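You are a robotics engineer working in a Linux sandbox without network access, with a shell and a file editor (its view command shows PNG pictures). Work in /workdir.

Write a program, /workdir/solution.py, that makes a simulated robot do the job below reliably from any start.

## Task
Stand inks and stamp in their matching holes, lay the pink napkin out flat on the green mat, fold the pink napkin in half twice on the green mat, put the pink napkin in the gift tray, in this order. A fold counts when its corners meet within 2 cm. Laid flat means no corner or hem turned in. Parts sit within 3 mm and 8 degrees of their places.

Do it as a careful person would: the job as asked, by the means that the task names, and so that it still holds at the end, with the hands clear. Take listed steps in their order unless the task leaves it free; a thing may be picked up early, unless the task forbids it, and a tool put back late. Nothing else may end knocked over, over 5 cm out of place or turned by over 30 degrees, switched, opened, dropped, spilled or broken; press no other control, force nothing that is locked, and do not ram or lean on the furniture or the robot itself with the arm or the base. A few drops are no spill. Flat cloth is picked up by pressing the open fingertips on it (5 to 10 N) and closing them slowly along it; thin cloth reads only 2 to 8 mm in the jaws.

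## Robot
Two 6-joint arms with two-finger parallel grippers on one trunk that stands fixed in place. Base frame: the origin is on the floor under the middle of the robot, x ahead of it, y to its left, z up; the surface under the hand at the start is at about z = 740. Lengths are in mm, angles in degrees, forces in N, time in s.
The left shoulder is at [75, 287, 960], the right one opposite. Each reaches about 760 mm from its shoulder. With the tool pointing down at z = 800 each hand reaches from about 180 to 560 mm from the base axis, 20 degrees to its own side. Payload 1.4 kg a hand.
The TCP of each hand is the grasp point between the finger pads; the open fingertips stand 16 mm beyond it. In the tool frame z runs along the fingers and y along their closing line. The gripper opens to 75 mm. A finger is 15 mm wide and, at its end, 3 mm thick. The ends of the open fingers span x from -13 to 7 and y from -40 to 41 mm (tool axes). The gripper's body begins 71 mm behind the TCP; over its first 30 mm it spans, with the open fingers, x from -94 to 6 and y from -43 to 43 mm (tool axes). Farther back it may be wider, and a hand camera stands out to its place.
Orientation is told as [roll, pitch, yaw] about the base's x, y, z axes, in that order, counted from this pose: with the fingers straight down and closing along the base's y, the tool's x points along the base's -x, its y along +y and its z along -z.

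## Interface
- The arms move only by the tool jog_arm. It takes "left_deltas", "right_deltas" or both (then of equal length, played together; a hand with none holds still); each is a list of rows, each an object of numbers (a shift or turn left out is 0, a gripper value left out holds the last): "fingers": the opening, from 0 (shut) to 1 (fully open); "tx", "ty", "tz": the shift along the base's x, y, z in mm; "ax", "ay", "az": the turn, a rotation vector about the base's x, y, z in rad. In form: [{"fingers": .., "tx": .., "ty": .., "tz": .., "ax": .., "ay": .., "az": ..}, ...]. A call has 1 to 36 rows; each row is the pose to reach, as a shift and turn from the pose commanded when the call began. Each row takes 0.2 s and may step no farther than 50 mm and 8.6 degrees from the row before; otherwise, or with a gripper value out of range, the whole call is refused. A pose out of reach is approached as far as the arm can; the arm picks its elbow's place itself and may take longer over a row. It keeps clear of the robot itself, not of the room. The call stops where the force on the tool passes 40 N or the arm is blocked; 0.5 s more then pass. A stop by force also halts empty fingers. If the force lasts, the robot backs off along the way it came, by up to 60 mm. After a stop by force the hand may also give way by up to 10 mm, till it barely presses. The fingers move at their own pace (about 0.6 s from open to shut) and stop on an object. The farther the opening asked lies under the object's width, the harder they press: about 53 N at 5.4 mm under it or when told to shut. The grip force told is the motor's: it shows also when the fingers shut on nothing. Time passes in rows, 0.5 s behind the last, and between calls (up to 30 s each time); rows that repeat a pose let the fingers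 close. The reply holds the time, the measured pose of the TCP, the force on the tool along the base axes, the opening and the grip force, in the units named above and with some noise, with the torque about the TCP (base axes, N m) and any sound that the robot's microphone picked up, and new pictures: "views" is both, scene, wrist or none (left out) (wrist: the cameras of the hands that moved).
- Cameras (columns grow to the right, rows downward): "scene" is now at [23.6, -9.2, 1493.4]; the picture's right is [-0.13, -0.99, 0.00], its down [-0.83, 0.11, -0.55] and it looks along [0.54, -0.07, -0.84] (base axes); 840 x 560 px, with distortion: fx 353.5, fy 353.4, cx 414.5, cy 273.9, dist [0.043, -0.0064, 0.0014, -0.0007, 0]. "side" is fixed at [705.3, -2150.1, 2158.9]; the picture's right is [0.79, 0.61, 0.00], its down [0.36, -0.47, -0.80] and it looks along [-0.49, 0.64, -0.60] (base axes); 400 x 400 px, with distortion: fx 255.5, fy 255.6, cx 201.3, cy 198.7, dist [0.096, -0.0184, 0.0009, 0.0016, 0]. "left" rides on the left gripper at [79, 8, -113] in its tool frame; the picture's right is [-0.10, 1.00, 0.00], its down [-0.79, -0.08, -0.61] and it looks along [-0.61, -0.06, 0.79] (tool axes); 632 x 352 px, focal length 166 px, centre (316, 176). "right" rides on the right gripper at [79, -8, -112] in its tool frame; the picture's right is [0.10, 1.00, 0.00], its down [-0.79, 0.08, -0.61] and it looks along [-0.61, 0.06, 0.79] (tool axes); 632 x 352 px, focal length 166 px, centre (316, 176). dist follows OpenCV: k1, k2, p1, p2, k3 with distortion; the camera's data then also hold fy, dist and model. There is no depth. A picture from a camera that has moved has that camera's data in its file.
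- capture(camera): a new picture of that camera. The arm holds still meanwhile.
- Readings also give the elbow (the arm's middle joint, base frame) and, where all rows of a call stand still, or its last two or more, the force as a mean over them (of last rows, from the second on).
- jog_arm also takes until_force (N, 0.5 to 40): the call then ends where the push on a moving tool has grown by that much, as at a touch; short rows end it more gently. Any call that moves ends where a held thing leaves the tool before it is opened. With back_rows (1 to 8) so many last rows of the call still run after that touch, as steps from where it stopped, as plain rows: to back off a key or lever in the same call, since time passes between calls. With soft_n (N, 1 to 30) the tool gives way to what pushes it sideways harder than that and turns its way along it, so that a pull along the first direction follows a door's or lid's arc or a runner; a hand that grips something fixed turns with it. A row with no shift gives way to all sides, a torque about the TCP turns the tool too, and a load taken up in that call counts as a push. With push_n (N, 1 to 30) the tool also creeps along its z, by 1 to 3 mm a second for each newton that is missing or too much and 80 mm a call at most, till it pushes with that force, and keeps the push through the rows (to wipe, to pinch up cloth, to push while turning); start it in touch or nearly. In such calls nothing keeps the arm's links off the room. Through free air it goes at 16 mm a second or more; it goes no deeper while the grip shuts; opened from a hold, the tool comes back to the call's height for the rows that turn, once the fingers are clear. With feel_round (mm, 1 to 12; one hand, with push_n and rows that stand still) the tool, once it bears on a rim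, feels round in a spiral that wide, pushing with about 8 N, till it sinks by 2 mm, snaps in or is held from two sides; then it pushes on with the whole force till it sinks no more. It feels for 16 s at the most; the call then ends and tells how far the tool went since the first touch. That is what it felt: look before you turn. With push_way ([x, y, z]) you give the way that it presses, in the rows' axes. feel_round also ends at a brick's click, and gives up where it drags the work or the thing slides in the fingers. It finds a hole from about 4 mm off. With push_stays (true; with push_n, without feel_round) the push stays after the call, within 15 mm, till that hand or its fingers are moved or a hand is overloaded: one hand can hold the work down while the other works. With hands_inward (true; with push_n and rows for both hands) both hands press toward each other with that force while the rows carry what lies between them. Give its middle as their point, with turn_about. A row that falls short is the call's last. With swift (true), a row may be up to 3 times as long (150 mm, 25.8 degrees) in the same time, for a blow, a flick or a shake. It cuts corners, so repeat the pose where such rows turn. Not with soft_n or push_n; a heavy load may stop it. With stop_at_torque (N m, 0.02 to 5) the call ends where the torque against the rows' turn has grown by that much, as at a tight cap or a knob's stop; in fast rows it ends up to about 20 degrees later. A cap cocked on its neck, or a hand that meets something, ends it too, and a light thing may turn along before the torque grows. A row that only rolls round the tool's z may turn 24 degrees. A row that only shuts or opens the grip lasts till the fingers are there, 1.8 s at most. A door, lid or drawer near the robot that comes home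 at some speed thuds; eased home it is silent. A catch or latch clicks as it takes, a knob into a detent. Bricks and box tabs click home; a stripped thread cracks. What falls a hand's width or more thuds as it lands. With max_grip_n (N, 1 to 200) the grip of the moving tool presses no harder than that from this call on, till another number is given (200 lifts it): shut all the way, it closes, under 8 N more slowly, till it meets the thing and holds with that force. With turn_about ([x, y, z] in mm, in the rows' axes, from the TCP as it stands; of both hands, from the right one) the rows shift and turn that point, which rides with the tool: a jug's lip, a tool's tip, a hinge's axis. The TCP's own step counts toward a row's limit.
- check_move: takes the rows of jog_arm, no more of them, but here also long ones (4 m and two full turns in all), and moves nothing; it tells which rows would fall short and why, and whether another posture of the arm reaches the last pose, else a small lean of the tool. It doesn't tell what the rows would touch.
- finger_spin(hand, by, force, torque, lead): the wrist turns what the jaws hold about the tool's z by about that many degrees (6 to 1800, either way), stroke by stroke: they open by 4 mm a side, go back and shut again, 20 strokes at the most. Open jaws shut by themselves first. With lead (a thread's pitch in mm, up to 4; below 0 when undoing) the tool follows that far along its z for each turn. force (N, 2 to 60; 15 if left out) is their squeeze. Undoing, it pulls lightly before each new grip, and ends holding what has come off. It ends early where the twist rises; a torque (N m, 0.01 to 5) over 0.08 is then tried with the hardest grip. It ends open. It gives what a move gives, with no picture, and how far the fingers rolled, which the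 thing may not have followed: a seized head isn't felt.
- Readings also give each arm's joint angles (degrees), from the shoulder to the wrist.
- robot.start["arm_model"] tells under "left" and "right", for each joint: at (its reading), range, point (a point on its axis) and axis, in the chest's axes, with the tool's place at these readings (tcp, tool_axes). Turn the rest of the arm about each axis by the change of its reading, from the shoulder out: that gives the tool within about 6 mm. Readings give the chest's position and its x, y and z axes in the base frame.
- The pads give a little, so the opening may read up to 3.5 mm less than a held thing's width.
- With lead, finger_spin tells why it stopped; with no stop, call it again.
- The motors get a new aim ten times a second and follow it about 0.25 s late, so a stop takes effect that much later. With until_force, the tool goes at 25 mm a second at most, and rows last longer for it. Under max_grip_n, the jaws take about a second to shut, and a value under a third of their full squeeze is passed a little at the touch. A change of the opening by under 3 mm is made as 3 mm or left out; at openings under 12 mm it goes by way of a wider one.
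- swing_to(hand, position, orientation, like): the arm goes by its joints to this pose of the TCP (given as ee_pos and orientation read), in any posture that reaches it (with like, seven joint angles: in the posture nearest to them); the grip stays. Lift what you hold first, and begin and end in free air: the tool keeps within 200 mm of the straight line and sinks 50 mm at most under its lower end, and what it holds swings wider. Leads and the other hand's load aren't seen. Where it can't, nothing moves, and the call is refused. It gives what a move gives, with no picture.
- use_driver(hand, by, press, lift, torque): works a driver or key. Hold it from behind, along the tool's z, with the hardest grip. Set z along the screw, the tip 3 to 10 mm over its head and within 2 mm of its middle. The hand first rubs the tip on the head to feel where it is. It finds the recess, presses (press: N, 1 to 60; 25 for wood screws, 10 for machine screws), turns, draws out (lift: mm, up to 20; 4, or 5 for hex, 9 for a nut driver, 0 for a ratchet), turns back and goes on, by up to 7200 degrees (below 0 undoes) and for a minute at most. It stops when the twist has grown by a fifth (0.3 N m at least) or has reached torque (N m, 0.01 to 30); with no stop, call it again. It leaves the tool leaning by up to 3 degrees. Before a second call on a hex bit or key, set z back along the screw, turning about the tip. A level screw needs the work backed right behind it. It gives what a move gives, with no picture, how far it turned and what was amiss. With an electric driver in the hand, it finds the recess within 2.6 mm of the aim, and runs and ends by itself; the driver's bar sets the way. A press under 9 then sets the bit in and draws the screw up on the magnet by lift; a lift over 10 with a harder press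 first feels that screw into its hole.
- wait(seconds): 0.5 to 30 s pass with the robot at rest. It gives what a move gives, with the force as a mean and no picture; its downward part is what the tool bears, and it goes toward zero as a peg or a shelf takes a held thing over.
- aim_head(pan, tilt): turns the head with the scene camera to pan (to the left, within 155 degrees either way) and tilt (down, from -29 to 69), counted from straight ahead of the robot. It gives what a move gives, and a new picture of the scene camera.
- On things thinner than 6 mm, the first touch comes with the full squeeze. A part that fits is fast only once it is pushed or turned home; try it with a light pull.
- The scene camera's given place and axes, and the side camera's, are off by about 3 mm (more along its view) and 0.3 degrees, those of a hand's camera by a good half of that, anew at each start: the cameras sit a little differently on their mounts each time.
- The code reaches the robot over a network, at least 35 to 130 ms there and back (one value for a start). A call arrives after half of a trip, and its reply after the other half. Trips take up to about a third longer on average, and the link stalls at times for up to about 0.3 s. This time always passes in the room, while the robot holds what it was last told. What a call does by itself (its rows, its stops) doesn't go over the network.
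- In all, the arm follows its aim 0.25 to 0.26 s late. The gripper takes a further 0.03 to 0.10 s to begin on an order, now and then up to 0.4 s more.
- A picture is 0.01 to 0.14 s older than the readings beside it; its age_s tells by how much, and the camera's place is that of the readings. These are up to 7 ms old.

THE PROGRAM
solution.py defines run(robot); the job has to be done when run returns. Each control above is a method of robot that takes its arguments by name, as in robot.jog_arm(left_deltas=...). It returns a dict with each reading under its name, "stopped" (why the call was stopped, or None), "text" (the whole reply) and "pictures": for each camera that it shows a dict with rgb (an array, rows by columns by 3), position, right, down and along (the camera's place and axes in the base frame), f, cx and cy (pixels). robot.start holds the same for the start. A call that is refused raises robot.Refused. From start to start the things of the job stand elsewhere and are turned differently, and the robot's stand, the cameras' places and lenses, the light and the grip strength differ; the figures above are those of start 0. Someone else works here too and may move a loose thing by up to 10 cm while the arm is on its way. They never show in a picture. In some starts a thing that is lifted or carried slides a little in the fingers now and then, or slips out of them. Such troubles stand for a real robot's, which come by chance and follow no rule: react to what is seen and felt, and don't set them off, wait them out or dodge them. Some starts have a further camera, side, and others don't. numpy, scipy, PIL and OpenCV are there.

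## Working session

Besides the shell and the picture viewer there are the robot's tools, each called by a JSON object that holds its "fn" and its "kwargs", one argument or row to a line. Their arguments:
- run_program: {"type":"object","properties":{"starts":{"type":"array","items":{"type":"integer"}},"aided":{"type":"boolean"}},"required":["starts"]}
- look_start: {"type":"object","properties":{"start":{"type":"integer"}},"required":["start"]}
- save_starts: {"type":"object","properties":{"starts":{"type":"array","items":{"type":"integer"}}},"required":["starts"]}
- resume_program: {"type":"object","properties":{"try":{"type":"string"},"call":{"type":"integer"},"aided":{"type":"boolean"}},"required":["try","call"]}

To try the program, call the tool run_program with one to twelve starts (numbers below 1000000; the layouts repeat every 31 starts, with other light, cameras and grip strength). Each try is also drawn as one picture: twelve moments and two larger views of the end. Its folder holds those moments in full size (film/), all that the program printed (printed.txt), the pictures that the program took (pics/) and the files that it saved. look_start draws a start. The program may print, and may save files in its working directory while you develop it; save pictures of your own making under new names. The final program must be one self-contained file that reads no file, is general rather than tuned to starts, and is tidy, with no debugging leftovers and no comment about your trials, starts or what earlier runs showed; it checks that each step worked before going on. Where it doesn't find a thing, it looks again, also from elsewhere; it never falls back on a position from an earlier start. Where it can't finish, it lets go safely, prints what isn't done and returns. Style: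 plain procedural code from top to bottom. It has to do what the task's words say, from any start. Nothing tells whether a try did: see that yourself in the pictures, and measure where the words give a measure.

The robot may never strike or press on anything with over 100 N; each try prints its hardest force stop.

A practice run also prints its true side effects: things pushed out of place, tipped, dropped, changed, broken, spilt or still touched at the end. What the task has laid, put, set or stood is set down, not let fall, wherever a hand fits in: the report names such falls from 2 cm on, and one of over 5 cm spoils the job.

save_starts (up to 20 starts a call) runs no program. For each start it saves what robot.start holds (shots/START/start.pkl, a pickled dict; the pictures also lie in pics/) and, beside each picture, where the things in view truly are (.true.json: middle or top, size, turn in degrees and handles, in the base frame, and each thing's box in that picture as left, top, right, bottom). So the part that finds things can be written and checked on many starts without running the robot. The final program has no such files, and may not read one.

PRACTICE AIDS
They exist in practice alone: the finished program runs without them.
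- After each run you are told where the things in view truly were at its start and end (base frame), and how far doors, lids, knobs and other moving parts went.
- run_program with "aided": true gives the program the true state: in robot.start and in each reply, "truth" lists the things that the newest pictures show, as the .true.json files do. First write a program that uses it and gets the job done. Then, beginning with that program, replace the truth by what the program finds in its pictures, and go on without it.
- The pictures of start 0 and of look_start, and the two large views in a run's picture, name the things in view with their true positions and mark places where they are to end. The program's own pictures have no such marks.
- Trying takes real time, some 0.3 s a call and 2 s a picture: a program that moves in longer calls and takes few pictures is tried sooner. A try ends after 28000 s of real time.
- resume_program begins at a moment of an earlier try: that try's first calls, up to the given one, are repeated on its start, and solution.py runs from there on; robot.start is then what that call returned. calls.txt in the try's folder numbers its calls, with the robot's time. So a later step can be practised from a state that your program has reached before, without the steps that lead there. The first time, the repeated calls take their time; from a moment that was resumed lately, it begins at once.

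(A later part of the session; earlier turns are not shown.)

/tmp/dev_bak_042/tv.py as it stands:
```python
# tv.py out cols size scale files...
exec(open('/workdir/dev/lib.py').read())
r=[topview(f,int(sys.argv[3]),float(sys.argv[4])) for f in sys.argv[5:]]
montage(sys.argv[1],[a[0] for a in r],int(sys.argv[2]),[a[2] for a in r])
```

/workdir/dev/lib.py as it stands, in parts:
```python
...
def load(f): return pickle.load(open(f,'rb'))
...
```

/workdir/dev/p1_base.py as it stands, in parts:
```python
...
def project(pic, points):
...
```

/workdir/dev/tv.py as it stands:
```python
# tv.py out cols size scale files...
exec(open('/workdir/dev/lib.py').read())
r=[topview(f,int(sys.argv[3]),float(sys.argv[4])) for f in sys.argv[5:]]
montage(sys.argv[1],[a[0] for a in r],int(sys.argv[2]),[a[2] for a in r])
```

{"fn": "run_program", "kwargs": {
  "starts": [0,1,5,8,12,17,18,19],
  "aided": true
}}

```text
start 0: the program ran to its end; ended at 1383 s after 770 calls; force stops 0; side effects: kit napkin is still touched; picture: runs/053_start0/film.png
truly, at the start (base frame, mm): gift tray middle [485.0, 254.0, 754.0], turned 125.0 degrees; blue ink bottle middle [426.0, -380.0, 769.0], turned -170.0 degrees; red ink bottle middle [383.0, -316.0, 769.0], turned 7.0 degrees; yellow ink bottle middle [519.0, -343.0, 769.0], turned 130.0 degrees; green ink bottle middle [367.0, -524.0, 769.0], turned 126.0 degrees; snowflake stamp middle [317.0, -191.0, 767.0], turned -138.0 degrees; pink napkin middle [664.0, -273.0, 758.0], its own corners [[612.0, -191.0, 744.0], [620.0, -289.0, 741.0], [736.0, -416.0, 741.0], [676.0, -217.0, 756.0]], 24% lying open; green mat top [525.0, -50.0, 742.0], turned -90.0 degrees; gift tray top [459.0, 236.0, 745.0], turned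 125.0 degrees; green album page middle [446.0, -565.0, 755.0], turned -87.0 degrees; purple album page middle [532.0, -565.0, 755.0], turned -88.0 degrees; ribbed drying rest middle [535.0, -565.0, 746.0], turned -90.0 degrees
truly, at the end (base frame, mm): gift tray middle [467.0, 300.0, 754.0], turned 119.0 degrees; blue ink bottle middle [599.0, 281.0, 773.0], turned -81.0 degrees; red ink bottle middle [580.0, 315.0, 773.0], turned 39.0 degrees; yellow ink bottle middle [561.0, 350.0, 773.0], turned 168.0 degrees; green ink bottle middle [543.0, 383.0, 773.0], turned -162.0 degrees; snowflake stamp middle [524.0, 420.0, 771.0], turned -102.0 degrees; pink napkin middle [273.0, -403.0, 955.0], its own corners [[260.0, -417.0, 798.0], [224.0, -413.0, 803.0], [344.0, -396.0, 992.0], [309.0, -357.0, 990.0]], 14% lying open; green mat top [525.0, -50.0, 742.0], turned -90.0 degrees; gift tray top [440.0, 286.0, 745.0], turned 119.0 degrees; green album page middle [446.0, -565.0, 755.0], turned -87.0 degrees
                       ^^^^^^^^^^^^^^^^^^^^^^^^^^^^^^^
TimeoutError: dev limit

stopped: stopped in row 10 (left hand): the held thing left the tool; the commanded pose is now the measured one
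Not done: laying the napkin flat; folding it twice; putting it in the tray; leaving the tray in its place

start 1: the program ran to its end; ended at 1549 s after 885 calls; force stops 1, the hardest at 40 N; side effects: none; picture: runs/053_start1/film.png
truly, at the start (base frame, mm): gift tray middle [519.0, 330.0, 754.0], turned -34.0 degrees; blue ink bottle middle [284.0, -362.0, 769.0], turned 91.0 degrees; red ink bottle middle [367.0, -340.0, 769.0], turned -122.0 degrees; yellow ink bottle middle [296.0, -278.0, 769.0], turned 63.0 degrees; green ink bottle middle [357.0, -425.0, 769.0], turned 3.0 degrees; snowflake stamp middle [275.0, -224.0, 767.0], turned -166.0 degrees; pink napkin middle [514.0, -218.0, 758.0], its own corners [[489.0, -134.0, 744.0], [484.0, -225.0, 741.0], [539.0, -379.0, 741.0], [571.0, -147.0, 743.0]], 28% lying open; green mat top [425.0, 0.0, 742.0], turned -90.0 degrees; gift tray top [537.0, 356.0, 745.0], turned -34.0 degrees; green album page middle [346.0, -515.0, 755.0], turned -87.0 degrees; purple album page middle [432.0, -515.0, 755.0], turned -88.0 degrees; ribbed drying rest middle [435.0, -515.0, 746.0], turned -90.0 degrees; red album page middle [518.0, -515.0, 755.0], turned -91.0 degrees
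truly, at the end (base frame, mm): gift tray middle [505.0, 355.0, 754.0], turned -6.0 degrees; blue ink bottle middle [415.0, 258.0, 773.0], turned -154.0 degrees; red ink bottle middle [453.0, 254.0, 774.0], turned -21.0 degrees; yellow ink bottle middle [493.0, 250.0, 774.0], turned 161.0 degrees; green ink bottle middle [532.0, 246.0, 775.0], turned 135.0 degrees; snowflake stamp middle [573.0, 242.0, 773.0], turned -69.0 degrees; pink napkin middle [416.0, -15.0, 744.0], its own corners [[256.0, 137.0, 743.0], [264.0, -176.0, 751.0], [574.0, -166.0, 743.0], [540.0, 122.0, 748.0]], 98% lying open; green mat top [425.0, 0.0, 742.0], turned -90.0 degrees; gift tray top [508.0, 386.0, 745.0], turned -6.0 degrees; green album page middle [346.0, -515.0, 755.0], turned -87.0 degrees; purple album page middle [432.0, -515.0, 755.0], turned -88.0 degrees; ribbed drying rest middle [435.0, -515.0, 746.0], turned -90.0 degrees
2700): DEV['limit'] = 1e9; raise TimeoutError('dev limit')
                                                                             ^^^^^^^^^^^^^^^^^^^^^^^^^^^^^^^
TimeoutError: dev limit

Not done: laying the napkin flat; folding it twice; putting it in the tray; leaving the tray in its place

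start 5: the program ran to its end; ended at 698 s after 464 calls; force stops 0; side effects: none; picture: runs/053_start5/film.png
truly, at the start (base frame, mm): gift tray middle [440.0, 441.0, 754.0], turned -171.0 degrees; blue ink bottle middle [275.0, -201.0, 769.0], turned -77.0 degrees; red ink bottle middle [406.0, -221.0, 769.0], turned -121.0 degrees; yellow ink bottle middle [370.0, -312.0, 769.0], turned 100.0 degrees; green ink bottle middle [299.0, -318.0, 769.0], turned 144.0 degrees; snowflake stamp middle [328.0, -230.0, 767.0], turned -169.0 degrees; pink napkin middle [574.0, -107.0, 759.0], its own corners [[539.0, -14.0, 743.0], [517.0, -111.0, 741.0], [622.0, -247.0, 741.0], [688.0, -46.0, 741.0]], 35% lying open; green mat top [425.0, 100.0, 742.0], turned -90.0 degrees; gift tray top [445.0, 410.0, 745.0], turned -171.0 degrees; green album page middle [346.0, -415.0, 755.0], turned -87.0 degrees; purple album page middle [432.0, -415.0, 755.0], turned -88.0 degrees; ribbed drying rest middle [435.0, -415.0, 746.0], turned -90.0 degrees; red album page middle [518.0, -415.0, 755.0], turned -91.0 degrees
truly, at the end (base frame, mm): gift tray middle [441.0, 439.0, 754.0], turned -170.0 degrees; blue ink bottle middle [503.0, 557.0, 773.0], turned 51.0 degrees; red ink bottle middle [465.0, 551.0, 773.0], turned -10.0 degrees; yellow ink bottle middle [426.0, 545.0, 773.0], turned -142.0 degrees; green ink bottle middle [388.0, 538.0, 773.0], turned -67.0 degrees; snowflake stamp middle [347.0, 531.0, 771.0], turned -113.0 degrees; pink napkin middle [574.0, -107.0, 759.0], its own corners [[539.0, -14.0, 743.0], [517.0, -111.0, 741.0], [622.0, -247.0, 741.0], [688.0, -46.0, 741.0]], 35% lying open; green mat top [425.0, 100.0, 742.0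], turned -90.0 degrees; gift tray top [447.0, 408.0, 745.0], turned -170.0 degrees; green album page middle [346.0, -415.0, 755.0], turned -87.0 degrees; purple album page middle [432.0, -415.0, 755.0], turned -88.0 degrees; white album page middle [346.0, -553.0, 755.0], turned -89.0 degrees; ribbed drying rest middle [435.0, -415.0, 746.0], turned -90.0 degrees; album front cover middle [436.0, -553.0, 756.0], turned -92.0 degrees
2.5623861071185243 -30.69988137295146 18.0 (28, 26)
[450 667s r759] sight blue []
[450 667s r759] SETBACK blue
Trouble: not in their holes: blue
Not done: standing the inks and the stamp in their holes; laying the napkin flat; folding it twice; putting it in the tray; leaving the tray in its place

start 8: the program ran to its end; ended at 574 s after 400 calls; force stops 0; side effects: none; picture: runs/053_start8/film.png
truly, at the start (base frame, mm): gift tray middle [521.0, 309.0, 755.0], turned 25.0 degrees; blue ink bottle middle [523.0, -349.0, 769.0], turned 76.0 degrees; red ink bottle middle [274.0, -296.0, 769.0], turned 121.0 degrees; yellow ink bottle middle [411.0, -350.0, 769.0], turned -147.0 degrees; green ink bottle middle [257.0, -187.0, 769.0], turned 107.0 degrees; snowflake stamp middle [377.0, -240.0, 767.0], turned 41.0 degrees; pink napkin middle [551.0, -159.0, 757.0], its own corners [[526.0, -67.0, 744.0], [514.0, -161.0, 741.0], [577.0, -300.0, 741.0], [653.0, -97.0, 743.0]], 33% lying open; green mat top [475.0, 50.0, 742.0], turned -90.0 degrees; gift tray top [508.0, 337.0, 745.0], turned 25.0 degrees; green album page middle [396.0, -465.0, 755.0], turned -87.0 degrees; purple album page middle [482.0, -465.0, 755.0], turned -88.0 degrees; ribbed drying rest middle [485.0, -465.0, 746.0], turned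 -90.0 degrees
truly, at the end (base frame, mm): gift tray middle [519.0, 311.0, 755.0], turned 20.0 degrees; blue ink bottle middle [481.0, 183.0, 775.0], turned 141.0 degrees; red ink bottle middle [517.0, 196.0, 775.0], turned -128.0 degrees; yellow ink bottle middle [554.0, 210.0, 775.0], turned -35.0 degrees; green ink bottle middle [591.0, 223.0, 775.0], turned 175.0 degrees; snowflake stamp middle [629.0, 237.0, 773.0], turned 127.0 degrees; pink napkin middle [551.0, -159.0, 757.0], its own corners [[526.0, -67.0, 744.0], [514.0, -161.0, 741.0], [577.0, -300.0, 741.0], [653.0, -97.0, 743.0]], 33% lying open; green mat top [475.0, 50.0, 742.0], turned -90.0 degrees; gift tray top [509.0, 340.0, 746.0], turned 20.0 degrees; green album page middle [396.0, -465.0, 755.0], turned -87.0 degrees; purple album page middle [482.0, -465.0, 755.0], turned -88.0 degrees; white album page middle [396.0, -603.0, 755.0], turned -89.0 degrees
, -23, 1) [-4.5  1. ] -19.7 [-9.9, 1.5, 4.1]
[381 533s r635] (-1, -27, 0) [-4.5  1.1] -20.5 [-11.1, 2.6, 6.0]
Trouble: not in their holes: brown
Not done: standing the inks and the stamp in their holes; laying the napkin flat; folding it twice; putting it in the tray; leaving the tray in its place

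start 12: the program ran to its end; ended at 1376 s after 768 calls; force stops 0; side effects: none; picture: runs/053_start12/film.png
truly, at the start (base frame, mm): gift tray middle [527.0, 440.0, 753.0], turned 86.0 degrees; blue ink bottle middle [292.0, -225.0, 769.0], turned 163.0 degrees; red ink bottle middle [413.0, -246.0, 769.0], turned 160.0 degrees; yellow ink bottle middle [461.0, -322.0, 769.0], turned -49.0 degrees; green ink bottle middle [351.0, -220.0, 769.0], turned -1.0 degrees; snowflake stamp middle [395.0, -333.0, 767.0], turned 3.0 degrees; pink napkin middle [587.0, -209.0, 758.0], its own corners [[543.0, -123.0, 744.0], [531.0, -212.0, 741.0], [647.0, -341.0, 741.0], [688.0, -144.0, 741.0]], 31% lying open; green mat top [475.0, 50.0, 742.0], turned -90.0 degrees; gift tray top [496.0, 443.0, 744.0], turned 86.0 degrees; green album page middle [396.0, -465.0, 755.0], turned -87.0 degrees; purple album page middle [482.0, -465.0, 755.0], turned -88.0 degrees
truly, at the end (base frame, mm): gift tray middle [530.0, 438.0, 753.0], turned 84.0 degrees; blue ink bottle middle [628.0, 347.0, 773.0], turned -77.0 degrees; red ink bottle middle [632.0, 387.0, 773.0], turned -63.0 degrees; yellow ink bottle middle [636.0, 425.0, 773.0], turned 93.0 degrees; green ink bottle middle [640.0, 464.0, 773.0], turned 107.0 degrees; snowflake stamp middle [644.0, 505.0, 771.0], turned 124.0 degrees; pink napkin middle [383.0, 7.0, 747.0], its own corners [[473.0, 138.0, 743.0], [474.0, 126.0, 746.0], [456.0, -130.0, 743.0], [457.0, -128.0, 743.0]], 46% lying open; green mat top [475.0, 50.0, 742.0], turned -90.0 degrees; gift tray top [500.0, 441.0, 744.0], turned 84.0 degrees; green album page middle [396.0, -465.0, 755.0], turned -87.0 degrees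; purple album page middle [482.0, -465.0, 755.0], turned -88.0 degrees; white album page middle [396.0, -603.0, 755.0], turned -89.0 degrees; ribbed drying rest middle [485.0, -465.0, 746.0], turned -90.0 degrees
2700): DEV['limit'] = 1e9; raise TimeoutError('dev limit')
                                                                             ^^^^^^^^^^^^^^^^^^^^^^^^^^^^^^^
TimeoutError: dev limit

Not done: laying the napkin flat; folding it twice; putting it in the tray; leaving the tray in its place

start 17: the program ran to its end; ended at 490 s after 284 calls; force stops 0; side effects: none; picture: runs/053_start17/film.png
truly, at the start (base frame, mm): gift tray middle [360.0, 354.0, 754.0], turned 74.0 degrees; blue ink bottle middle [416.0, -317.0, 769.0], turned 24.0 degrees; red ink bottle middle [287.0, -275.0, 769.0], turned -175.0 degrees; yellow ink bottle middle [198.0, -262.0, 769.0], turned -62.0 degrees; green ink bottle middle [308.0, -216.0, 769.0], turned -18.0 degrees; snowflake stamp middle [274.0, -349.0, 767.0], turned -69.0 degrees; pink napkin middle [477.0, -186.0, 760.0], its own corners [[443.0, -105.0, 743.0], [466.0, -221.0, 741.0], [538.0, -314.0, 741.0], [525.0, -116.0, 759.0]], 21% lying open; green mat top [375.0, 50.0, 742.0], turned -90.0 degrees; gift tray top [330.0, 362.0, 745.0], turned 74.0 degrees; green album page middle [296.0, -465.0, 755.0], turned -87.0 degrees; purple album page middle [382.0, -465.0, 755.0], turned -88.0 degrees; ribbed drying rest middle [385.0, -465.0, 746.0], turned -90.0 degrees; red album page middle [468.0, -465.0, 755.0], turned -91.0 degrees
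truly, at the end (base frame, mm): gift tray middle [352.0, 355.0, 754.0], turned 74.0 degrees; blue ink bottle middle [432.0, 249.0, 775.0], turned 42.0 degrees; red ink bottle middle [443.0, 287.0, 775.0], turned -91.0 degrees; yellow ink bottle middle [185.0, -247.0, 769.0], turned -50.0 degrees; green ink bottle middle [464.0, 362.0, 774.0], turned 124.0 degrees; snowflake stamp middle [476.0, 401.0, 771.0], turned 50.0 degrees; pink napkin middle [477.0, -186.0, 760.0], its own corners [[443.0, -105.0, 743.0], [466.0, -221.0, 741.0], [538.0, -314.0, 741.0], [525.0, -116.0, 759.0]], 21% lying open; green mat top [375.0, 50.0, 742.0], turned -90.0 degrees; gift tray top [322.0, 363.0, 745.0], turned 74.0 degrees; green album page middle [296.0, -465.0, 755.0], turned -87.0 degrees; purple album page middle [382.0, -465.0, 755.0], turned -88.0 degrees; ribbed drying rest middle [385.0, -465.0, 746.0], turned -90.0 degrees; white album page middle [296.0, -603.0, 755.0], turned -89.0 degrees; red album page middle [468.0, -465.0, 755.0], turned -91.0 degrees; album front cover middle [386.0, -603.0, 756.0], turned -92.0 degrees
 26: the arm would meet the robot's body; short by 13.0 mm and 0.0 degrees)"]
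[282 484s r549] SETBACK yellow
Trouble: not in their holes: yellow
Not done: standing the inks and the stamp in their holes; laying the napkin flat; folding it twice; putting it in the tray; leaving the tray in its place

start 18: the program ran to its end; ended at 1386 s after 774 calls; force stops 11, the hardest at 50 N; side effects: none; picture: runs/053_start18/film.png
truly, at the start (base frame, mm): gift tray middle [414.0, 238.0, 753.0], turned -85.0 degrees; blue ink bottle middle [351.0, -394.0, 769.0], turned 84.0 degrees; red ink bottle middle [293.0, -500.0, 769.0], turned -126.0 degrees; yellow ink bottle middle [293.0, -363.0, 769.0], turned -129.0 degrees; green ink bottle middle [440.0, -512.0, 769.0], turned 107.0 degrees; snowflake stamp middle [221.0, -224.0, 767.0], turned -135.0 degrees; pink napkin middle [551.0, -295.0, 757.0], its own corners [[529.0, -204.0, 743.0], [494.0, -288.0, 743.0], [553.0, -454.0, 741.0], [651.0, -252.0, 741.0]], 29% lying open; green mat top [425.0, -100.0, 742.0], turned -90.0 degrees; gift tray top [445.0, 241.0, 744.0], turned -85.0 degrees; green album page middle [346.0, -615.0, 755.0], turned -87.0 degrees; white album page middle [346.0, -753.0, 755.0], turned -89.0 degrees; purple album page middle [432.0, -615.0, 755.0], turned -88.0 degrees; ribbed drying rest middle [435.0, -615.0, 746.0], turned -90.0 degrees; album front cover middle [436.0, -753.0, 756.0], turned -92.0 degrees; ribbed drying rest middle [435.0, -753.0, 746.0], turned -90.0 degrees; red album page middle [518.0, -615.0, 755.0], turned -91.0 degrees
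truly, at the end (base frame, mm): gift tray middle [396.0, 271.0, 753.0], turned -114.0 degrees; blue ink bottle middle [332.0, 386.0, 773.0], turned -139.0 degrees; red ink bottle middle [316.0, 350.0, 773.0], turned 46.0 degrees; yellow ink bottle middle [300.0, 315.0, 773.0], turned 19.0 degrees; green ink bottle middle [285.0, 279.0, 773.0], turned 134.0 degrees; snowflake stamp middle [268.0, 241.0, 771.0], turned -125.0 degrees; pink napkin middle [349.0, -164.0, 757.0], its own corners [[294.0, -141.0, 750.0], [410.0, -217.0, 770.0], [356.0, -27.0, 740.0], [340.0, -115.0, 743.0]], 20% lying open; green mat top [425.0, -100.0, 742.0], turned -90.0 degrees; gift tray top [424.0, 258.0, 744.0], turned -114.0 degrees
2700): DEV['limit'] = 1e9; raise TimeoutError('dev limit')
                                                                             ^^^^^^^^^^^^^^^^^^^^^^^^^^^^^^^
TimeoutError: dev limit

Not done: laying the napkin flat; folding it twice; putting it in the tray; leaving the tray in its place

start 19: the program ran to its end; ended at 961 s after 650 calls; force stops 0; side effects: none; picture: runs/053_start19/film.png
truly, at the start (base frame, mm): gift tray middle [450.0, 241.0, 754.0], turned 33.0 degrees; blue ink bottle middle [349.0, -399.0, 769.0], turned -121.0 degrees; red ink bottle middle [221.0, -220.0, 770.0], turned -146.0 degrees; yellow ink bottle middle [380.0, -307.0, 769.0], turned -82.0 degrees; green ink bottle middle [284.0, -402.0, 769.0], turned -113.0 degrees; snowflake stamp middle [258.0, -344.0, 767.0], turned -121.0 degrees; pink napkin middle [587.0, -311.0, 758.0], its own corners [[580.0, -218.0, 743.0], [535.0, -298.0, 741.0], [593.0, -438.0, 741.0], [650.0, -275.0, 743.0]], 26% lying open; green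 mat top [425.0, -50.0, 742.0], turned -90.0 degrees; gift tray top [433.0, 267.0, 745.0], turned 33.0 degrees; green album page middle [346.0, -565.0, 755.0], turned -87.0 degrees; purple album page middle [432.0, -565.0, 755.0], turned -88.0 degrees; ribbed drying rest middle [435.0, -565.0, 746.0], turned -90.0 degrees; red album page middle [518.0, -565.0, 755.0], turned -91.0 degrees
truly, at the end (base frame, mm): gift tray middle [405.0, 244.0, 754.0], turned 32.0 degrees; blue ink bottle middle [393.0, 111.0, 775.0], turned 5.0 degrees; red ink bottle middle [426.0, 132.0, 775.0], turned -78.0 degrees; yellow ink bottle middle [459.0, 152.0, 775.0], turned 56.0 degrees; green ink bottle middle [492.0, 173.0, 775.0], turned 3.0 degrees; snowflake stamp middle [528.0, 194.0, 773.0], turned -16.0 degrees; pink napkin middle [587.0, -311.0, 758.0], its own corners [[580.0, -218.0, 743.0], [535.0, -298.0, 741.0], [593.0, -438.0, 741.0], [650.0, -275.0, 743.0]], 26% lying open; green mat top [425.0, -50.0, 742.0], turned -90.0 degrees; gift tray top [389.0, 270.0, 745.0], turned 32.0 degrees; green album page middle [346.0, -565.0, 755.0], turned -87.0 degrees; purple album page middle [432.0, -565.0, 755.0], turned -88.0 degrees
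, -23, 1) [-4.3  2.7] -20.0 [-8.8, 3.8, 4.9]
[631 921s r1137] (-1, -27, 0) [-4.1  2.4] -20.7 [-9.4, 3.6, 5.5]
Trouble: not in their holes: brown
Not done: standing the inks and the stamp in their holes; laying the napkin flat; folding it twice; putting it in the tray; leaving the tray in its place
```

```bash
cd /workdir; for k in 0 1 12 18; do echo "== $k"; grep "JUDGE\|RESULT\|stopped\|NOTE\|checkpoint parts\|hanging\|tray off" runs/053_start$k/printed.txt | sed 's/array//g; s/  */ /g; s/\.0,/,/g; s/\.0\]/]/g; s/RESULT //' | cut -c1-170 | head -48; done
```

```text
== 0
[295 436s r512] checkpoint parts
[296 436s r514] tray off [ 0. -39.9] 10.0
[312 461s r549] tray off [-2.7 1.9] -0.5676055121729462
[313 461s r550] None [ 69 98 172 207 256 91] edge 129 area 0.252 rough inf
NOTE 331 ['right hand out of reach, approached as far as the arm can: row 5 (row 5: the arm would meet the other arm; short by 38.0 mm and 1.0 degrees)']
NOTE 333 ['left hand out of reach, approached as far as the arm can: row 2 (row 2: the arm would meet the other arm; short by 12.0 mm and 1.0 degrees)']
[337 511s r716] open [111 105 72 203 177 148] edge 190 area 0.282 rough inf
[419 672s r1219] open [229 198 314 247 339 356] edge 21 area 0.767 rough inf
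[437 708s r1286] spread [309 306 300 299 431 427] edge 42 area 0.977 rough 8.2
NOTE 438 ["left hand out of reach, approached as far as the arm can: row 15 (row 15: the arm can't take that pose from this posture; short by 8.0 mm and 0.0 degrees)"]
[441 717s r1294] pull [309 306 300 299 431 427] edge 42 area 0.978 rough 8.1
[453 741s r1332] pull [314 307 302 307 436 433] edge 32 area 0.997 rough 8.2
[465 761s r1360] pull [310 309 313 310 438 440] edge 17 area 1.005 rough 6.2
[478 793s r1432] hanging [[250, 236, 234, 240], [156, 156, -155, -152]] [30. 20. 20. 30.] [1.9, 2.1]
[484 806s r1462] JUDGE fold1 [ 7 4 312 309 313 308] rect [159 319] area 221 sides [153 312 156 318] [[134, 141, 132, 132], [152, 151, -161, -157]] [1 1 2 4]
stopped: stopped in row 5 (right hand): the held thing left the tool; the commanded pose is now the measured one
stopped: stopped in row 13 (right hand): the arm was blocked; the commanded pose is now the measured one
stopped: stopped in row 3 (left hand): the held thing left the tool; the commanded pose is now the measured one
stopped: stopped in row 1 (left hand): the held thing left the tool; the commanded pose is now the measured one
[518 876s r1660] hanging [[254, 221, 133, 207], [-76, 85, 71, -66]] [31. 1. 2. 15.] [1.7, 1.7]
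[524 888s r1690] JUDGE fold2 [259 174 97 9 183 249] rect [173 270] area 181 sides [308 262 123 159] [[95, 173, 100, 99], [-116, 131, 67, -107]] [1 1 1 1]
[525 888s r1691] fold2 [ 9 259 97 174 183 249] edge 176 area 0.342 rough inf
[624 1079s r2170] open [257 299 232 225 391 318] edge 43 area 0.827 rough 54.1
stopped: stopped in row 6 (left hand): the held thing left the tool; the commanded pose is now the measured one
[644 1121s r2267] spread [309 297 293 303 432 417] edge 21 area 0.965 rough 10.9
[656 1144s r2296] pull [312 294 303 301 435 420] edge 25 area 0.974 rough 8.1
[668 1164s r2319] pull [313 308 307 302 442 427] edge 17 area 0.998 rough 7.7
[680 1188s r2345] pull [311 303 308 301 442 422] edge 21 area 0.987 rough 7.4
[698 1230s r2415] spread [307 311 297 308 444 420] edge 29 area 0.985 rough 8.2
[710 1253s r2439] pull [312 309 299 302 441 422] edge 23 area 0.989 rough 7.7
[722 1273s r2460] pull [313 307 305 305 442 427] edge 25 area 1.004 rough 6.6
[735 1305s r2511] hanging [[250, 218, 230, 252], [154, -146, -154, 152]] [22. 17. 22. 28.] [2.1, 2.1]
[741 1318s r2539] JUDGE fold1 [309 307 3 5 311 305] rect [161 317] area 223 sides [159 313 157 317] [[143, 130, 131, 140], [147, -162, -164, 143]] [8 1 4 8]
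[767 1372s r2688] hanging [[251, 165, 251, 267], [117, 76, -54, -58]] [ 4. 1. 25. 38.] [2.1, 1.9]
stopped: stopped in row 10 (left hand): the held thing left the tool; the commanded pose is now the measured one
== 1
[296 419s r495] checkpoint parts
[297 419s r496] tray off [ -0. -20.] -30.00000000000003
stopped: stopped in row 4 (left hand): the force on the tool passed its limit at 40 N (the readings are from after the stop); the commanded pose is now the measured one
[307 436s r514] tray off [-13.3 -14.4] -30.00000000000003
[322 461s r544] tray off [11.9 0.2] 0.0
[323 461s r545] None [ 83 91 163 234 250 116] edge 129 area 0.273 rough inf
NOTE 341 ['right hand out of reach, approached as far as the arm can: row 4 (row 4: the arm would meet the other arm; short by 24.0 mm and 5.0 degrees)']
NOTE 343 ['left hand out of reach, approached as far as the arm can: row 1 (row 1: the arm would meet the other arm; short by 23.0 mm and 2.0 degrees)']
[347 509s r706] open [ 55 89 128 152 184 101] edge 331 area 0.241 rough inf
[402 623s r1085] open [311 151 211 208 348 259] edge 60 area 0.583 rough inf
[420 663s r1170] spread [262 295 293 303 418 397] edge 67 area 0.957 rough 16.0
[432 686s r1198] pull [282 292 307 308 439 400] edge 16 area 0.962 rough 13.8
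[444 705s r1229] pull [296 305 295 303 441 406] edge 49 area 0.973 rough 11.5
[456 727s r1256] pull [290 302 306 308 442 409] edge 15 area 0.981 rough 10.7
[474 765s r1321] spread [305 302 306 304 436 424] edge 15 area 0.981 rough 7.5
[486 785s r1349] pull [309 312 299 305 439 426] edge 8 area 0.994 rough 6.6
[499 818s r1420] hanging [[244, 249, 246, 237], [-147, -155, 149, 147]] [29. 38. 28. 23.] [1.8, 1.8]
[505 830s r1446] JUDGE fold1 [ 4 2 304 305 307 302] rect [157 318] area 220 sides [152 315 156 316] [[131, 130, 137, 137], [-157, -154, 150, 148]] [13 16 2 1]
stopped: stopped in row 3 (right hand): the held thing left the tool; the commanded pose is now the measured one
stopped: stopped in row 3 (left hand): the held thing left the tool; the commanded pose is now the measured one
stopped: stopped in row 2 (left hand): the held thing left the tool; the commanded pose is now the measured one
[538 890s r1601] hanging [[161, 217, 250, 229], [86, -67, -74, 64]] [14. 20. 27. 0.] [1.8, 1.8]
[544 903s r1631] JUDGE fold2 [183 240 6 53 188 234] rect [166 281] area 182 sides [302 233 160 168] [[146, 113, 109, 171], [86, -94, -99, 133]] [ 6 1 4 13]
[545 903s r1632] fold2 [ 53 183 5 239 188 234] edge 125 area 0.344 rough inf
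stopped: stopped in row 29 (right hand): the held thing left the tool; the commanded pose is now the measured one
[578 974s r1811] open [256 123 95 278 46 373] edge 118 area 0.483 rough inf
stopped: stopped in row 5 (left hand): the held thing left the tool; the commanded pose is now the measured one
[625 1060s r2011] open [268 310 77 281 272 358] edge 63 area 0.678 rough inf
[643 1101s r2095] spread [275 310 302 286 438 390] edge 23 area 0.974 rough 17.3
[655 1124s r2122] pull [282 307 302 292 438 398] edge 25 area 0.997 rough 15.1
[667 1143s r2144] pull [282 311 308 287 439 400] edge 31 area 1.005 rough 13.9
[679 1166s r2170] pull [283 308 302 291 436 400] edge 29 area 1.000 rough 14.8
[697 1205s r2249] spread [281 314 308 284 441 396] edge 22 area 0.992 rough 14.7
[709 1227s r2275] pull [284 312 309 293 440 405] edge 20 area 1.009 rough 14.6
[720 1246s r2299] pull [285 314 313 290 442 406] edge 12 area 1.013 rough 13.3
[732 1267s r2324] pull [285 312 311 292 440 406] edge 16 area 1.010 rough 13.6
stopped: stopped in row 4 (left hand): the held thing left the tool; the commanded pose is now the measured one
[752 1306s r2392] spread [279 312 307 287 439 396] edge 15 area 0.983 rough 13.8
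[764 1329s r2425] pull [284 308 310 294 440 404] edge 12 area 1.003 rough 13.8
[776 1348s r2444] pull [283 313 312 291 440 406] edge 5 area 1.009 rough 13.5
[788 1370s r2468] pull [284 308 310 293 437 406] edge 8 area 1.004 rough 14.1
[805 1402s r2512] spread [279 289 290 290 427 383] edge 50 area 0.954 rough 15.6
[817 1425s r2536] pull [281 296 297 292 427 397] edge 43 area 0.981 rough 15.2
[829 1444s r2557] pull [281 301 310 289 431 403] edge 17 area 0.996 rough 13.7
[841 1466s r2580] pull [283 300 306 292 430 404] edge 20 area 0.995 rough 14.9
stopped: stopped in row 3 (left hand): the held thing left the tool; the commanded pose is now the measured one
stopped: stopped in row 2 (left hand): the held thing left the tool; the commanded pose is now the measured one
[863 1508s r2653] spread [279 314 297 290 436 397] edge 38 area 0.986 rough 14.7
== 12
[300 443s r518] checkpoint parts
[301 443s r519] None [146 89 173 201 241 171] edge 138 area 0.299 rough inf
NOTE 368 ['left hand out of reach, approached as far as the arm can: row 13 (row 13: the arm would meet the other arm; short by 18.0 mm and 1.0 degrees)']
[376 577s r958] open [189 210 213 174 252 301] edge 62 area 0.603 rough inf
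stopped: stopped in row 5 (right hand): the held thing left the tool; the commanded pose is now the measured one
[395 622s r1075] spread [303 240 295 230 386 374] edge 76 area 0.826 rough 54.2
[412 658s r1161] spread [299 253 291 224 394 363] edge 71 area 0.848 rough 47.3
[430 699s r1254] spread [298 251 292 221 396 358] edge 63 area 0.846 rough 48.1
[447 735s r1335] spread [296 256 302 221 397 366] edge 55 area 0.861 rough 43.3
[465 772s r1429] spread [304 248 307 229 396 379] edge 45 area 0.864 rough 42.6
[479 798s r1473] open [298 247 312 230 396 378] edge 54 area 0.859 rough 43.9
stopped: stopped in row 6 (right hand): the held thing left the tool; the commanded pose is now the measured one
[498 838s r1551] spread [305 255 289 230 401 365] edge 63 area 0.847 rough 47.8
[516 878s r1643] spread [306 256 294 234 396 378] edge 64 area 0.855 rough 45.2
[534 915s r1728] spread [307 257 303 223 405 369] edge 47 area 0.861 rough 43.3
[552 956s r1810] spread [307 258 297 233 402 374] edge 65 area 0.862 rough 43.2
stopped: stopped in row 6 (right hand): the held thing left the tool; the commanded pose is now the measured one
[572 996s r1887] spread [303 260 300 224 408 363] edge 84 area 0.850 rough 46.9
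NOTE 660 ['left hand out of reach, approached as far as the arm can: row 13 (row 13: the arm would meet the other arm; short by 11.0 mm and 0.0 degrees)', 'the left forea
[668 1170s r2327] open [230 208 175 148 265 267] edge 105 area 0.552 rough inf
[708 1246s r2497] open [303 211 212 269 358 337] edge 46 area 0.846 rough 48.1
[726 1283s r2553] spread [306 302 308 304 432 430] edge 29 area 0.987 rough 7.2
[738 1307s r2579] pull [301 305 310 310 435 431] edge 28 area 0.997 rough 6.7
[751 1339s r2637] hanging [[228, 247, 229, 222], [151, 151, -149, -151]] [24. 27. 28. 22.] [2.1, 1.9]
[757 1352s r2665] JUDGE fold1 [ 5 1 306 307 308 305] rect [160 320] area 221 sides [156 312 156 319] [[135, 136, 134, 135], [154, 152, -154, -153]] [1 6 1 1]
stopped: stopped in row 1 (right hand): the arm was blocked; the commanded pose is now the measured one
stopped: stopped in row 14 (right hand): the arm was blocked; the commanded pose is now the measured one
== 18
[296 444s r514] checkpoint parts
[297 444s r517] tray off [ -0.1 -29.4] 30.334225380492995
[312 469s r547] tray off [-5.1 4.5] 0.38197186342060263
[313 469s r549] None [131 91 176 224 251 161] edge 166 area 0.286 rough inf
[355 555s r792] open [201 301 226 302 401 335] edge 56 area 0.837 rough 51.0
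stopped: stopped in row 6 (left hand): the held thing left the tool; the commanded pose is now the measured one
[372 584s r851] spread [204 302 217 301 393 341] edge 58 area 0.835 rough 51.4
[390 629s r957] spread [174 295 240 315 369 365] edge 28 area 0.789 rough inf
[408 672s r1075] spread [201 305 210 292 358 366] edge 53 area 0.831 rough 52.7
NOTE 422 ["left hand out of reach, approached as far as the arm can: row 3 (row 3: the arm would meet the robot's body; short by 11.0 mm and 1.0 degrees)"]
[428 715s r1170] spread [303 314 311 218 387 420] edge 52 area 0.878 rough 42.5
stopped: stopped in row 3 (left hand): the held thing left the tool; the commanded pose is now the measured one
[445 743s r1209] spread [308 297 299 223 382 413] edge 76 area 0.879 rough 37.6
stopped: stopped in row 2 (right hand): the arm was blocked; the commanded pose is now the measured one
stopped: stopped in row 19 (right hand): the arm was blocked; the commanded pose is now the measured one
[476 804s r1343] open [145 124 158 181 35 70] edge 140 area 0.254 rough inf
stopped: stopped in row 7 (right hand): the force on the tool passed its limit at 44 N (the readings are from after the stop); the commanded pose is now the measured one
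[491 829s r1404] open [161 134 155 192 34 85] edge 131 area 0.247 rough inf
stopped: stopped in row 7 (right hand): the arm was blocked; the commanded pose is now the measured one
stopped: stopped in row 9 (right hand): the force on the tool passed its limit at 40 N (the readings are from after the stop); the commanded pose is now the measured one
[507 856s r1465] open [163 111 52 128 59 102] edge 223 area 0.217 rough inf
stopped: stopped in row 3 (right hand): the held thing left the tool; the commanded pose is now the measured one
stopped: stopped in row 1 (right hand): the held thing left the tool; the commanded pose is now the measured one
stopped: stopped in row 20 (right hand): the force on the tool passed its limit at 40 N (the readings are from after the stop); the commanded pose is now the measured one
[525 890s r1568] open [103 79 189 211 110 44] edge 228 area 0.162 rough inf
stopped: stopped in row 8 (right hand): the force on the tool passed its limit at 45 N (the readings are from after the stop); the commanded pose is now the measured one
[541 917s r1622] open [148 51 95 100 53 174] edge 297 area 0.133 rough inf
stopped: stopped in row 17 (right hand): the force on the tool passed its limit at 40 N (the readings are from after the stop); the commanded pose is now the measured one
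[557 946s r1707] open [131 114 84 204 74 213] edge 212 area 0.272 rough inf
stopped: stopped in row 19 (right hand): the held thing left the tool; the commanded pose is now the measured one
[573 982s r1768] open [135 55 120 66 73 170] edge 285 area 0.211 rough inf
[600 1036s r1905] open [172 102 138 93 238 96] edge 182 area 0.273 rough inf
stopped: stopped in row 19 (right hand): the arm was blocked; the commanded pose is now the measured one
[631 1098s r2063] open [ 69 100 224 226 165 56] edge 232 area 0.177 rough inf
stopped: stopped in row 6 (right hand): the force on the tool passed its limit at 50 N (the readings are from after the stop); the commanded pose is now the measured one
stopped: stopped in row 8 (right hand): the force on the tool passed its limit at 49 N (the readings are from after the stop); the commanded pose is now the measured one
[662 1159s r2221] open [212 187 13 62 179 49] edge 186 area 0.294 rough inf
stopped: stopped in row 7 (right hand): the force on the tool passed its limit at 46 N (the readings are from after the stop); the commanded pose is now the measured one
stopped: stopped in row 6 (right hand): the force on the tool passed its limit at 45 N (the readings are from after the stop); the commanded pose is now the measured one
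[676 1183s r2290] open [209 190 15 59 178 46] edge 219 area 0.289 rough inf
stopped: stopped in row 10 (right hand): the force on the tool passed its limit at 40 N (the readings are from after the stop); the commanded pose is now the measured one
[707 1244s r2447] open [ 61 203 82 172 120 251] edge 229 area 0.303 rough inf
stopped: stopped in row 11 (right hand): the force on the tool passed its limit at 40 N (the readings are from after the stop); the commanded pose is now the measured one
[723 1272s r2492] open [ 73 97 125 133 70 153] edge 304 area 0.180 rough inf
stopped: stopped in row 15 (right hand): the held thing left the tool; the commanded pose is now the measured one
[739 1308s r2552] open [180 89 90 106 77 182] edge 205 area 0.331 rough inf
stopped: stopped in row 17 (right hand): the held thing left the tool; the commanded pose is now the measured one
[754 1344s r2625] open [203 82 178 77 193 156] edge 314 area 0.284 rough inf
```

```bash
cd /workdir; python3 dev/tv.py /tmp/a.png 5 300 1.7 $(ls runs/053_start12/p*_head_{open,spread}.pkl | sort | head -8) $(ls runs/053_start1/p*_head_{spread,pull}.pkl | sort | sed -n '7p;10p;11p;15p') $(ls runs/053_start18/p*_head_{spread,open}.pkl | sort | sed -n '1,3p')
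```

```text
(no output)
```

View /tmp/a.png

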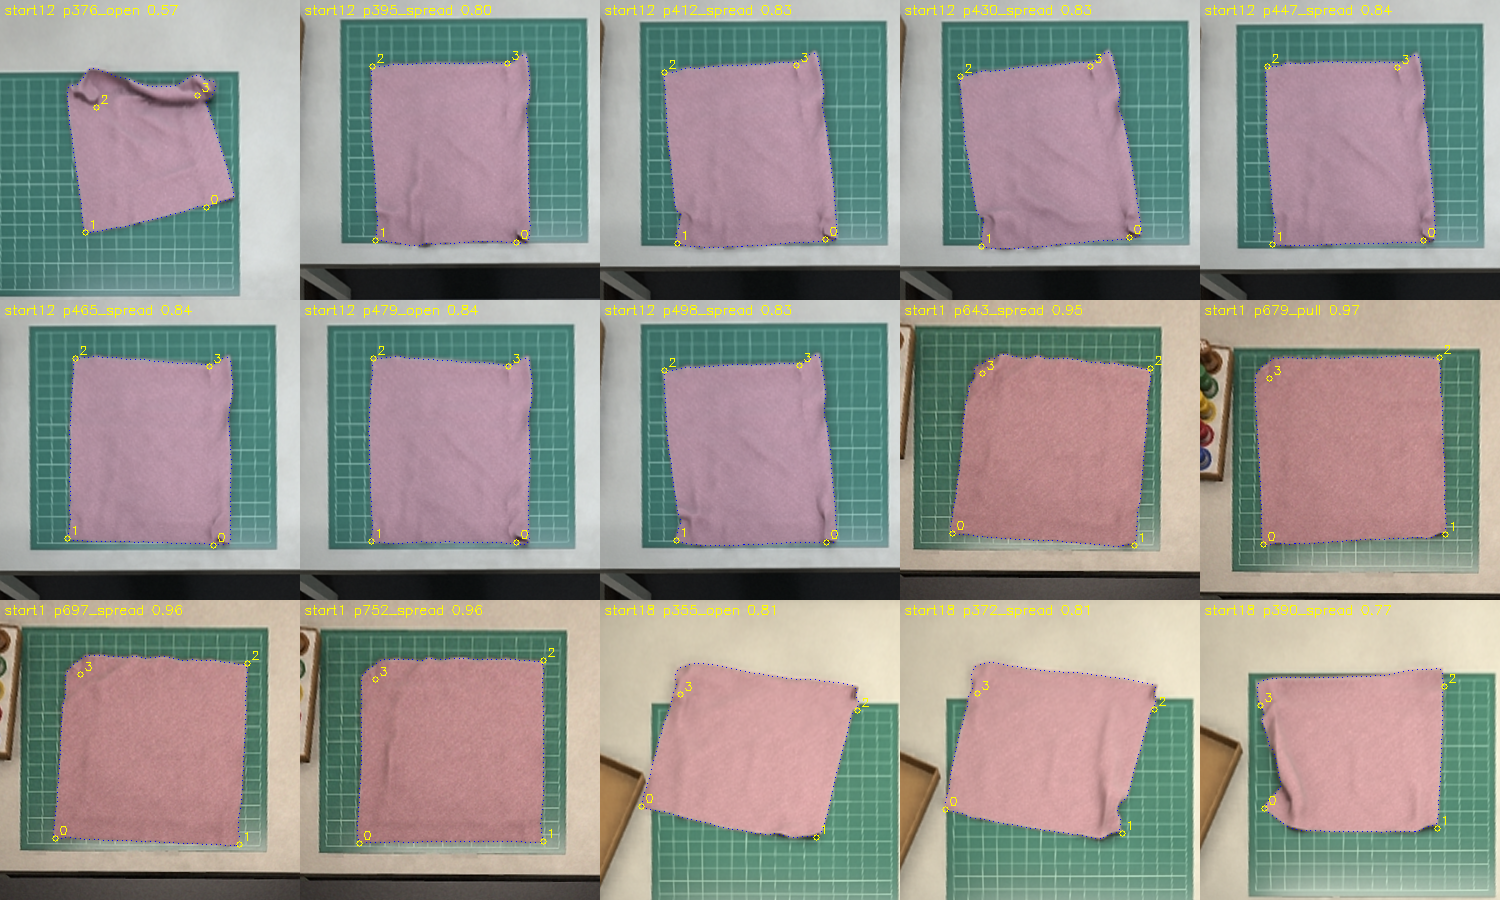

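```bash
cd /workdir; grep "up run\|^\[[0-9]* [0-9a-z ]*\] \(spread\|pull\|open\|chord\|kite\) open" runs/053_start1/printed.txt | sed -n '12,40p' | cut -c1-150; cat dev/pk.py; python3 - <<'E'
exec(open('/workdir/dev/lib.py').read())
import glob
ims=[]
for n in ('p679_head_pull','p752_head_spread','p486_head_pull'):
    pic,T,*_=pickle.load(open('/workdir/runs/053_start1/%s.pkl'%n,'rb'))
    C=np.array(T['pink napkin']['own_corners']);k=np.argmax(C[:,0]+C[:,1]);px=project(pic,C[k]).astype(int)
    im=cv2.resize(pic['rgb'][px[1]-25:px[1]+25,px[0]-25:px[0]+25],None,fx=7,fy=7,interpolation=cv2.INTER_CUBIC);ims.append(im)
cv2.imwrite('/tmp/a.png',np.hstack(ims)[...,::-1])
E
```

```text
[420 663s r1170] spread open 0.93 top 764.0 [[248, -158, 743], [543, -168, 748], [556, 125, 743], [253, 104, 743]] 
[432 686s r1198] pull open 0.94 top 757.0 [[279, -138, 743], [571, -138, 756], [593, 169, 743], [286, 144, 743]] 
[444 705s r1229] pull open 0.95 top 757.0 [[259, -169, 743], [564, -148, 753], [568, 147, 743], [265, 127, 743]] 
[456 727s r1256] pull open 0.95 top 756.0 [[285, -143, 743], [587, -130, 756], [592, 176, 743], [285, 147, 743]] 
[468 751s r1290] up run 338 wider 0 open 0.15 top 1062.0 [[247, -120, 780], [270, -102, 1027], [272, 147, 1039], [230, 164, 788]] 
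[474 765s r1321] spread open 0.95 top 756.0 [[302, -136, 743], [604, -135, 756], [612, 171, 743], [308, 169, 745]] 
[486 785s r1349] pull open 0.96 top 755.0 [[259, -172, 743], [571, -164, 755], [574, 135, 743], [269, 137, 746]] 
[556 927s r1693] up run 490 wider 0 open 0.11 top 1122.0 [[395, 207, 800], [312, 170, 994], [335, 168, 1005], [392, 208, 805]] 
[558 934s r1713] kite open 0.34 top 777.0 [[411, 2, 749], [272, -203, 750], [273, -229, 741], [422, -22, 759]] 
[572 961s r1784] up run 490 wider 0 open 0.17 top 1129.0 [[379, 211, 866], [351, 98, 744], [334, 181, 831], [374, 188, 1122]] 
[578 974s r1811] open open 0.48 top 768.0 [[389, -14, 746], [351, 104, 743], [349, 9, 747], [365, -269, 741]] 
[589 1000s r1859] up run 490 wider 0 open 0.1 top 1179.0 [[346, 211, 824], [342, 231, 1016], [308, 202, 1082], [460, 200, 874]] 
[591 1006s r1879] kite open 0.31 top 773.0 [[369, 37, 752], [400, -130, 764], [267, -280, 741], [416, -50, 743]] 
[614 1039s r1962] up run 380 wider 22 open 0.15 top 1060.0 [[256, 105, 841], [213, -102, 916], [261, -130, 970], [291, 144, 1030]] 
[620 1052s r1997] chord open 0.63 top 774.0 [[404, 104, 743], [489, -147, 764], [551, -124, 743], [671, 130, 741]] 
[625 1060s r2011] open open 0.65 top 765.0 [[404, 104, 743], [508, -189, 756], [552, -125, 743], [671, 130, 741]] 
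[637 1088s r2065] up run 388 wider 0 open 0.14 top 1083.0 [[653, 105, 1053], [652, -165, 1052], [629, -199, 840], [688, 61, 802]] 
[643 1101s r2095] spread open 0.95 top 760.0 [[263, 145, 743], [242, -165, 754], [543, -192, 743], [534, 94, 760]] 
[655 1124s r2122] pull open 0.97 top 754.0 [[278, 156, 743], [298, -151, 754], [600, -141, 743], [560, 149, 749]] 
[667 1143s r2144] pull open 0.97 top 755.0 [[265, 141, 743], [270, -170, 755], [578, -167, 743], [547, 119, 749]] 
[679 1166s r2170] pull open 0.97 top 755.0 [[281, 157, 743], [298, -151, 755], [600, -141, 743], [564, 148, 748]] 
[691 1192s r2213] up run 388 wider 0 open 0.11 top 1078.0 [[649, 116, 1040], [662, -157, 1033], [661, -175, 808], [680, 104, 834]] 
[697 1205s r2249] spread open 0.96 top 753.0 [[256, 152, 743], [245, -162, 745], [553, -175, 743], [534, 109, 748]] 
[709 1227s r2275] pull open 0.98 top 752.0 [[277, 159, 743], [292, -153, 744], [601, -140, 743], [561, 151, 748]] 
[720 1246s r2299] pull open 0.99 top 752.0 [[258, 142, 743], [268, -172, 744], [581, -160, 743], [543, 128, 748]] 
[732 1267s r2324] pull open 0.98 top 752.0 [[284, 162, 743], [294, -150, 744], [605, -140, 743], [569, 150, 748]] 
[746 1293s r2367] up run 388 wider 0 open 0.11 top 1072.0 [[641, 117, 1037], [661, -153, 1033], [672, -179, 803], [677, 104, 830]] 
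[752 1306s r2392] spread open 0.96 top 752.0 [[252, 142, 743], [255, -170, 745], [562, -170, 743], [530, 116, 750]] 
[764 1329s r2425] pull open 0.97 top 752.0 [[277, 166, 743], [279, -142, 744], [589, -145, 743], [561, 148, 749]] 
# pk.py out cols scale crop files...   montage of kept pictures
import sys,pickle,cv2,numpy as np
out,cols,sc=sys.argv[1],int(sys.argv[2]),float(sys.argv[3])
crop=None if sys.argv[4]=='-' else list(map(int,sys.argv[4].split(',')))
ims=[]
for f in sys.argv[5:]:
    pic=pickle.load(open(f,'rb'))[0];im=pic['rgb'][:,:,::-1]
    if 'side' in pic:
        if crop: im=im[crop[1]:crop[3],crop[0]:crop[2]]
        s=sc
    else:
        im=im[90:430,200:660];s=sc*((crop[3]-crop[1]) if crop else 352)/340
    im=cv2.resize(im,None,fx=s,fy=s,interpolation=cv2.INTER_CUBIC if s>1 else cv2.INTER_AREA)
    cv2.putText(im,f.split('/')[-1][:-4],(4,14),0,0.5,(0,255,255),1);ims.append(im)
H=max(i.shape[0] for i in ims);W=max(i.shape[1] for i in ims)
M=np.zeros(((len(ims)+cols-1)//cols*H,cols*W,3),np.uint8)
for k,i in enumerate(ims): M[k//cols*H:k//cols*H+i.shape[0],k%cols*W:k%cols*W+i.shape[1]]=i
cv2.imwrite(out,M)
```

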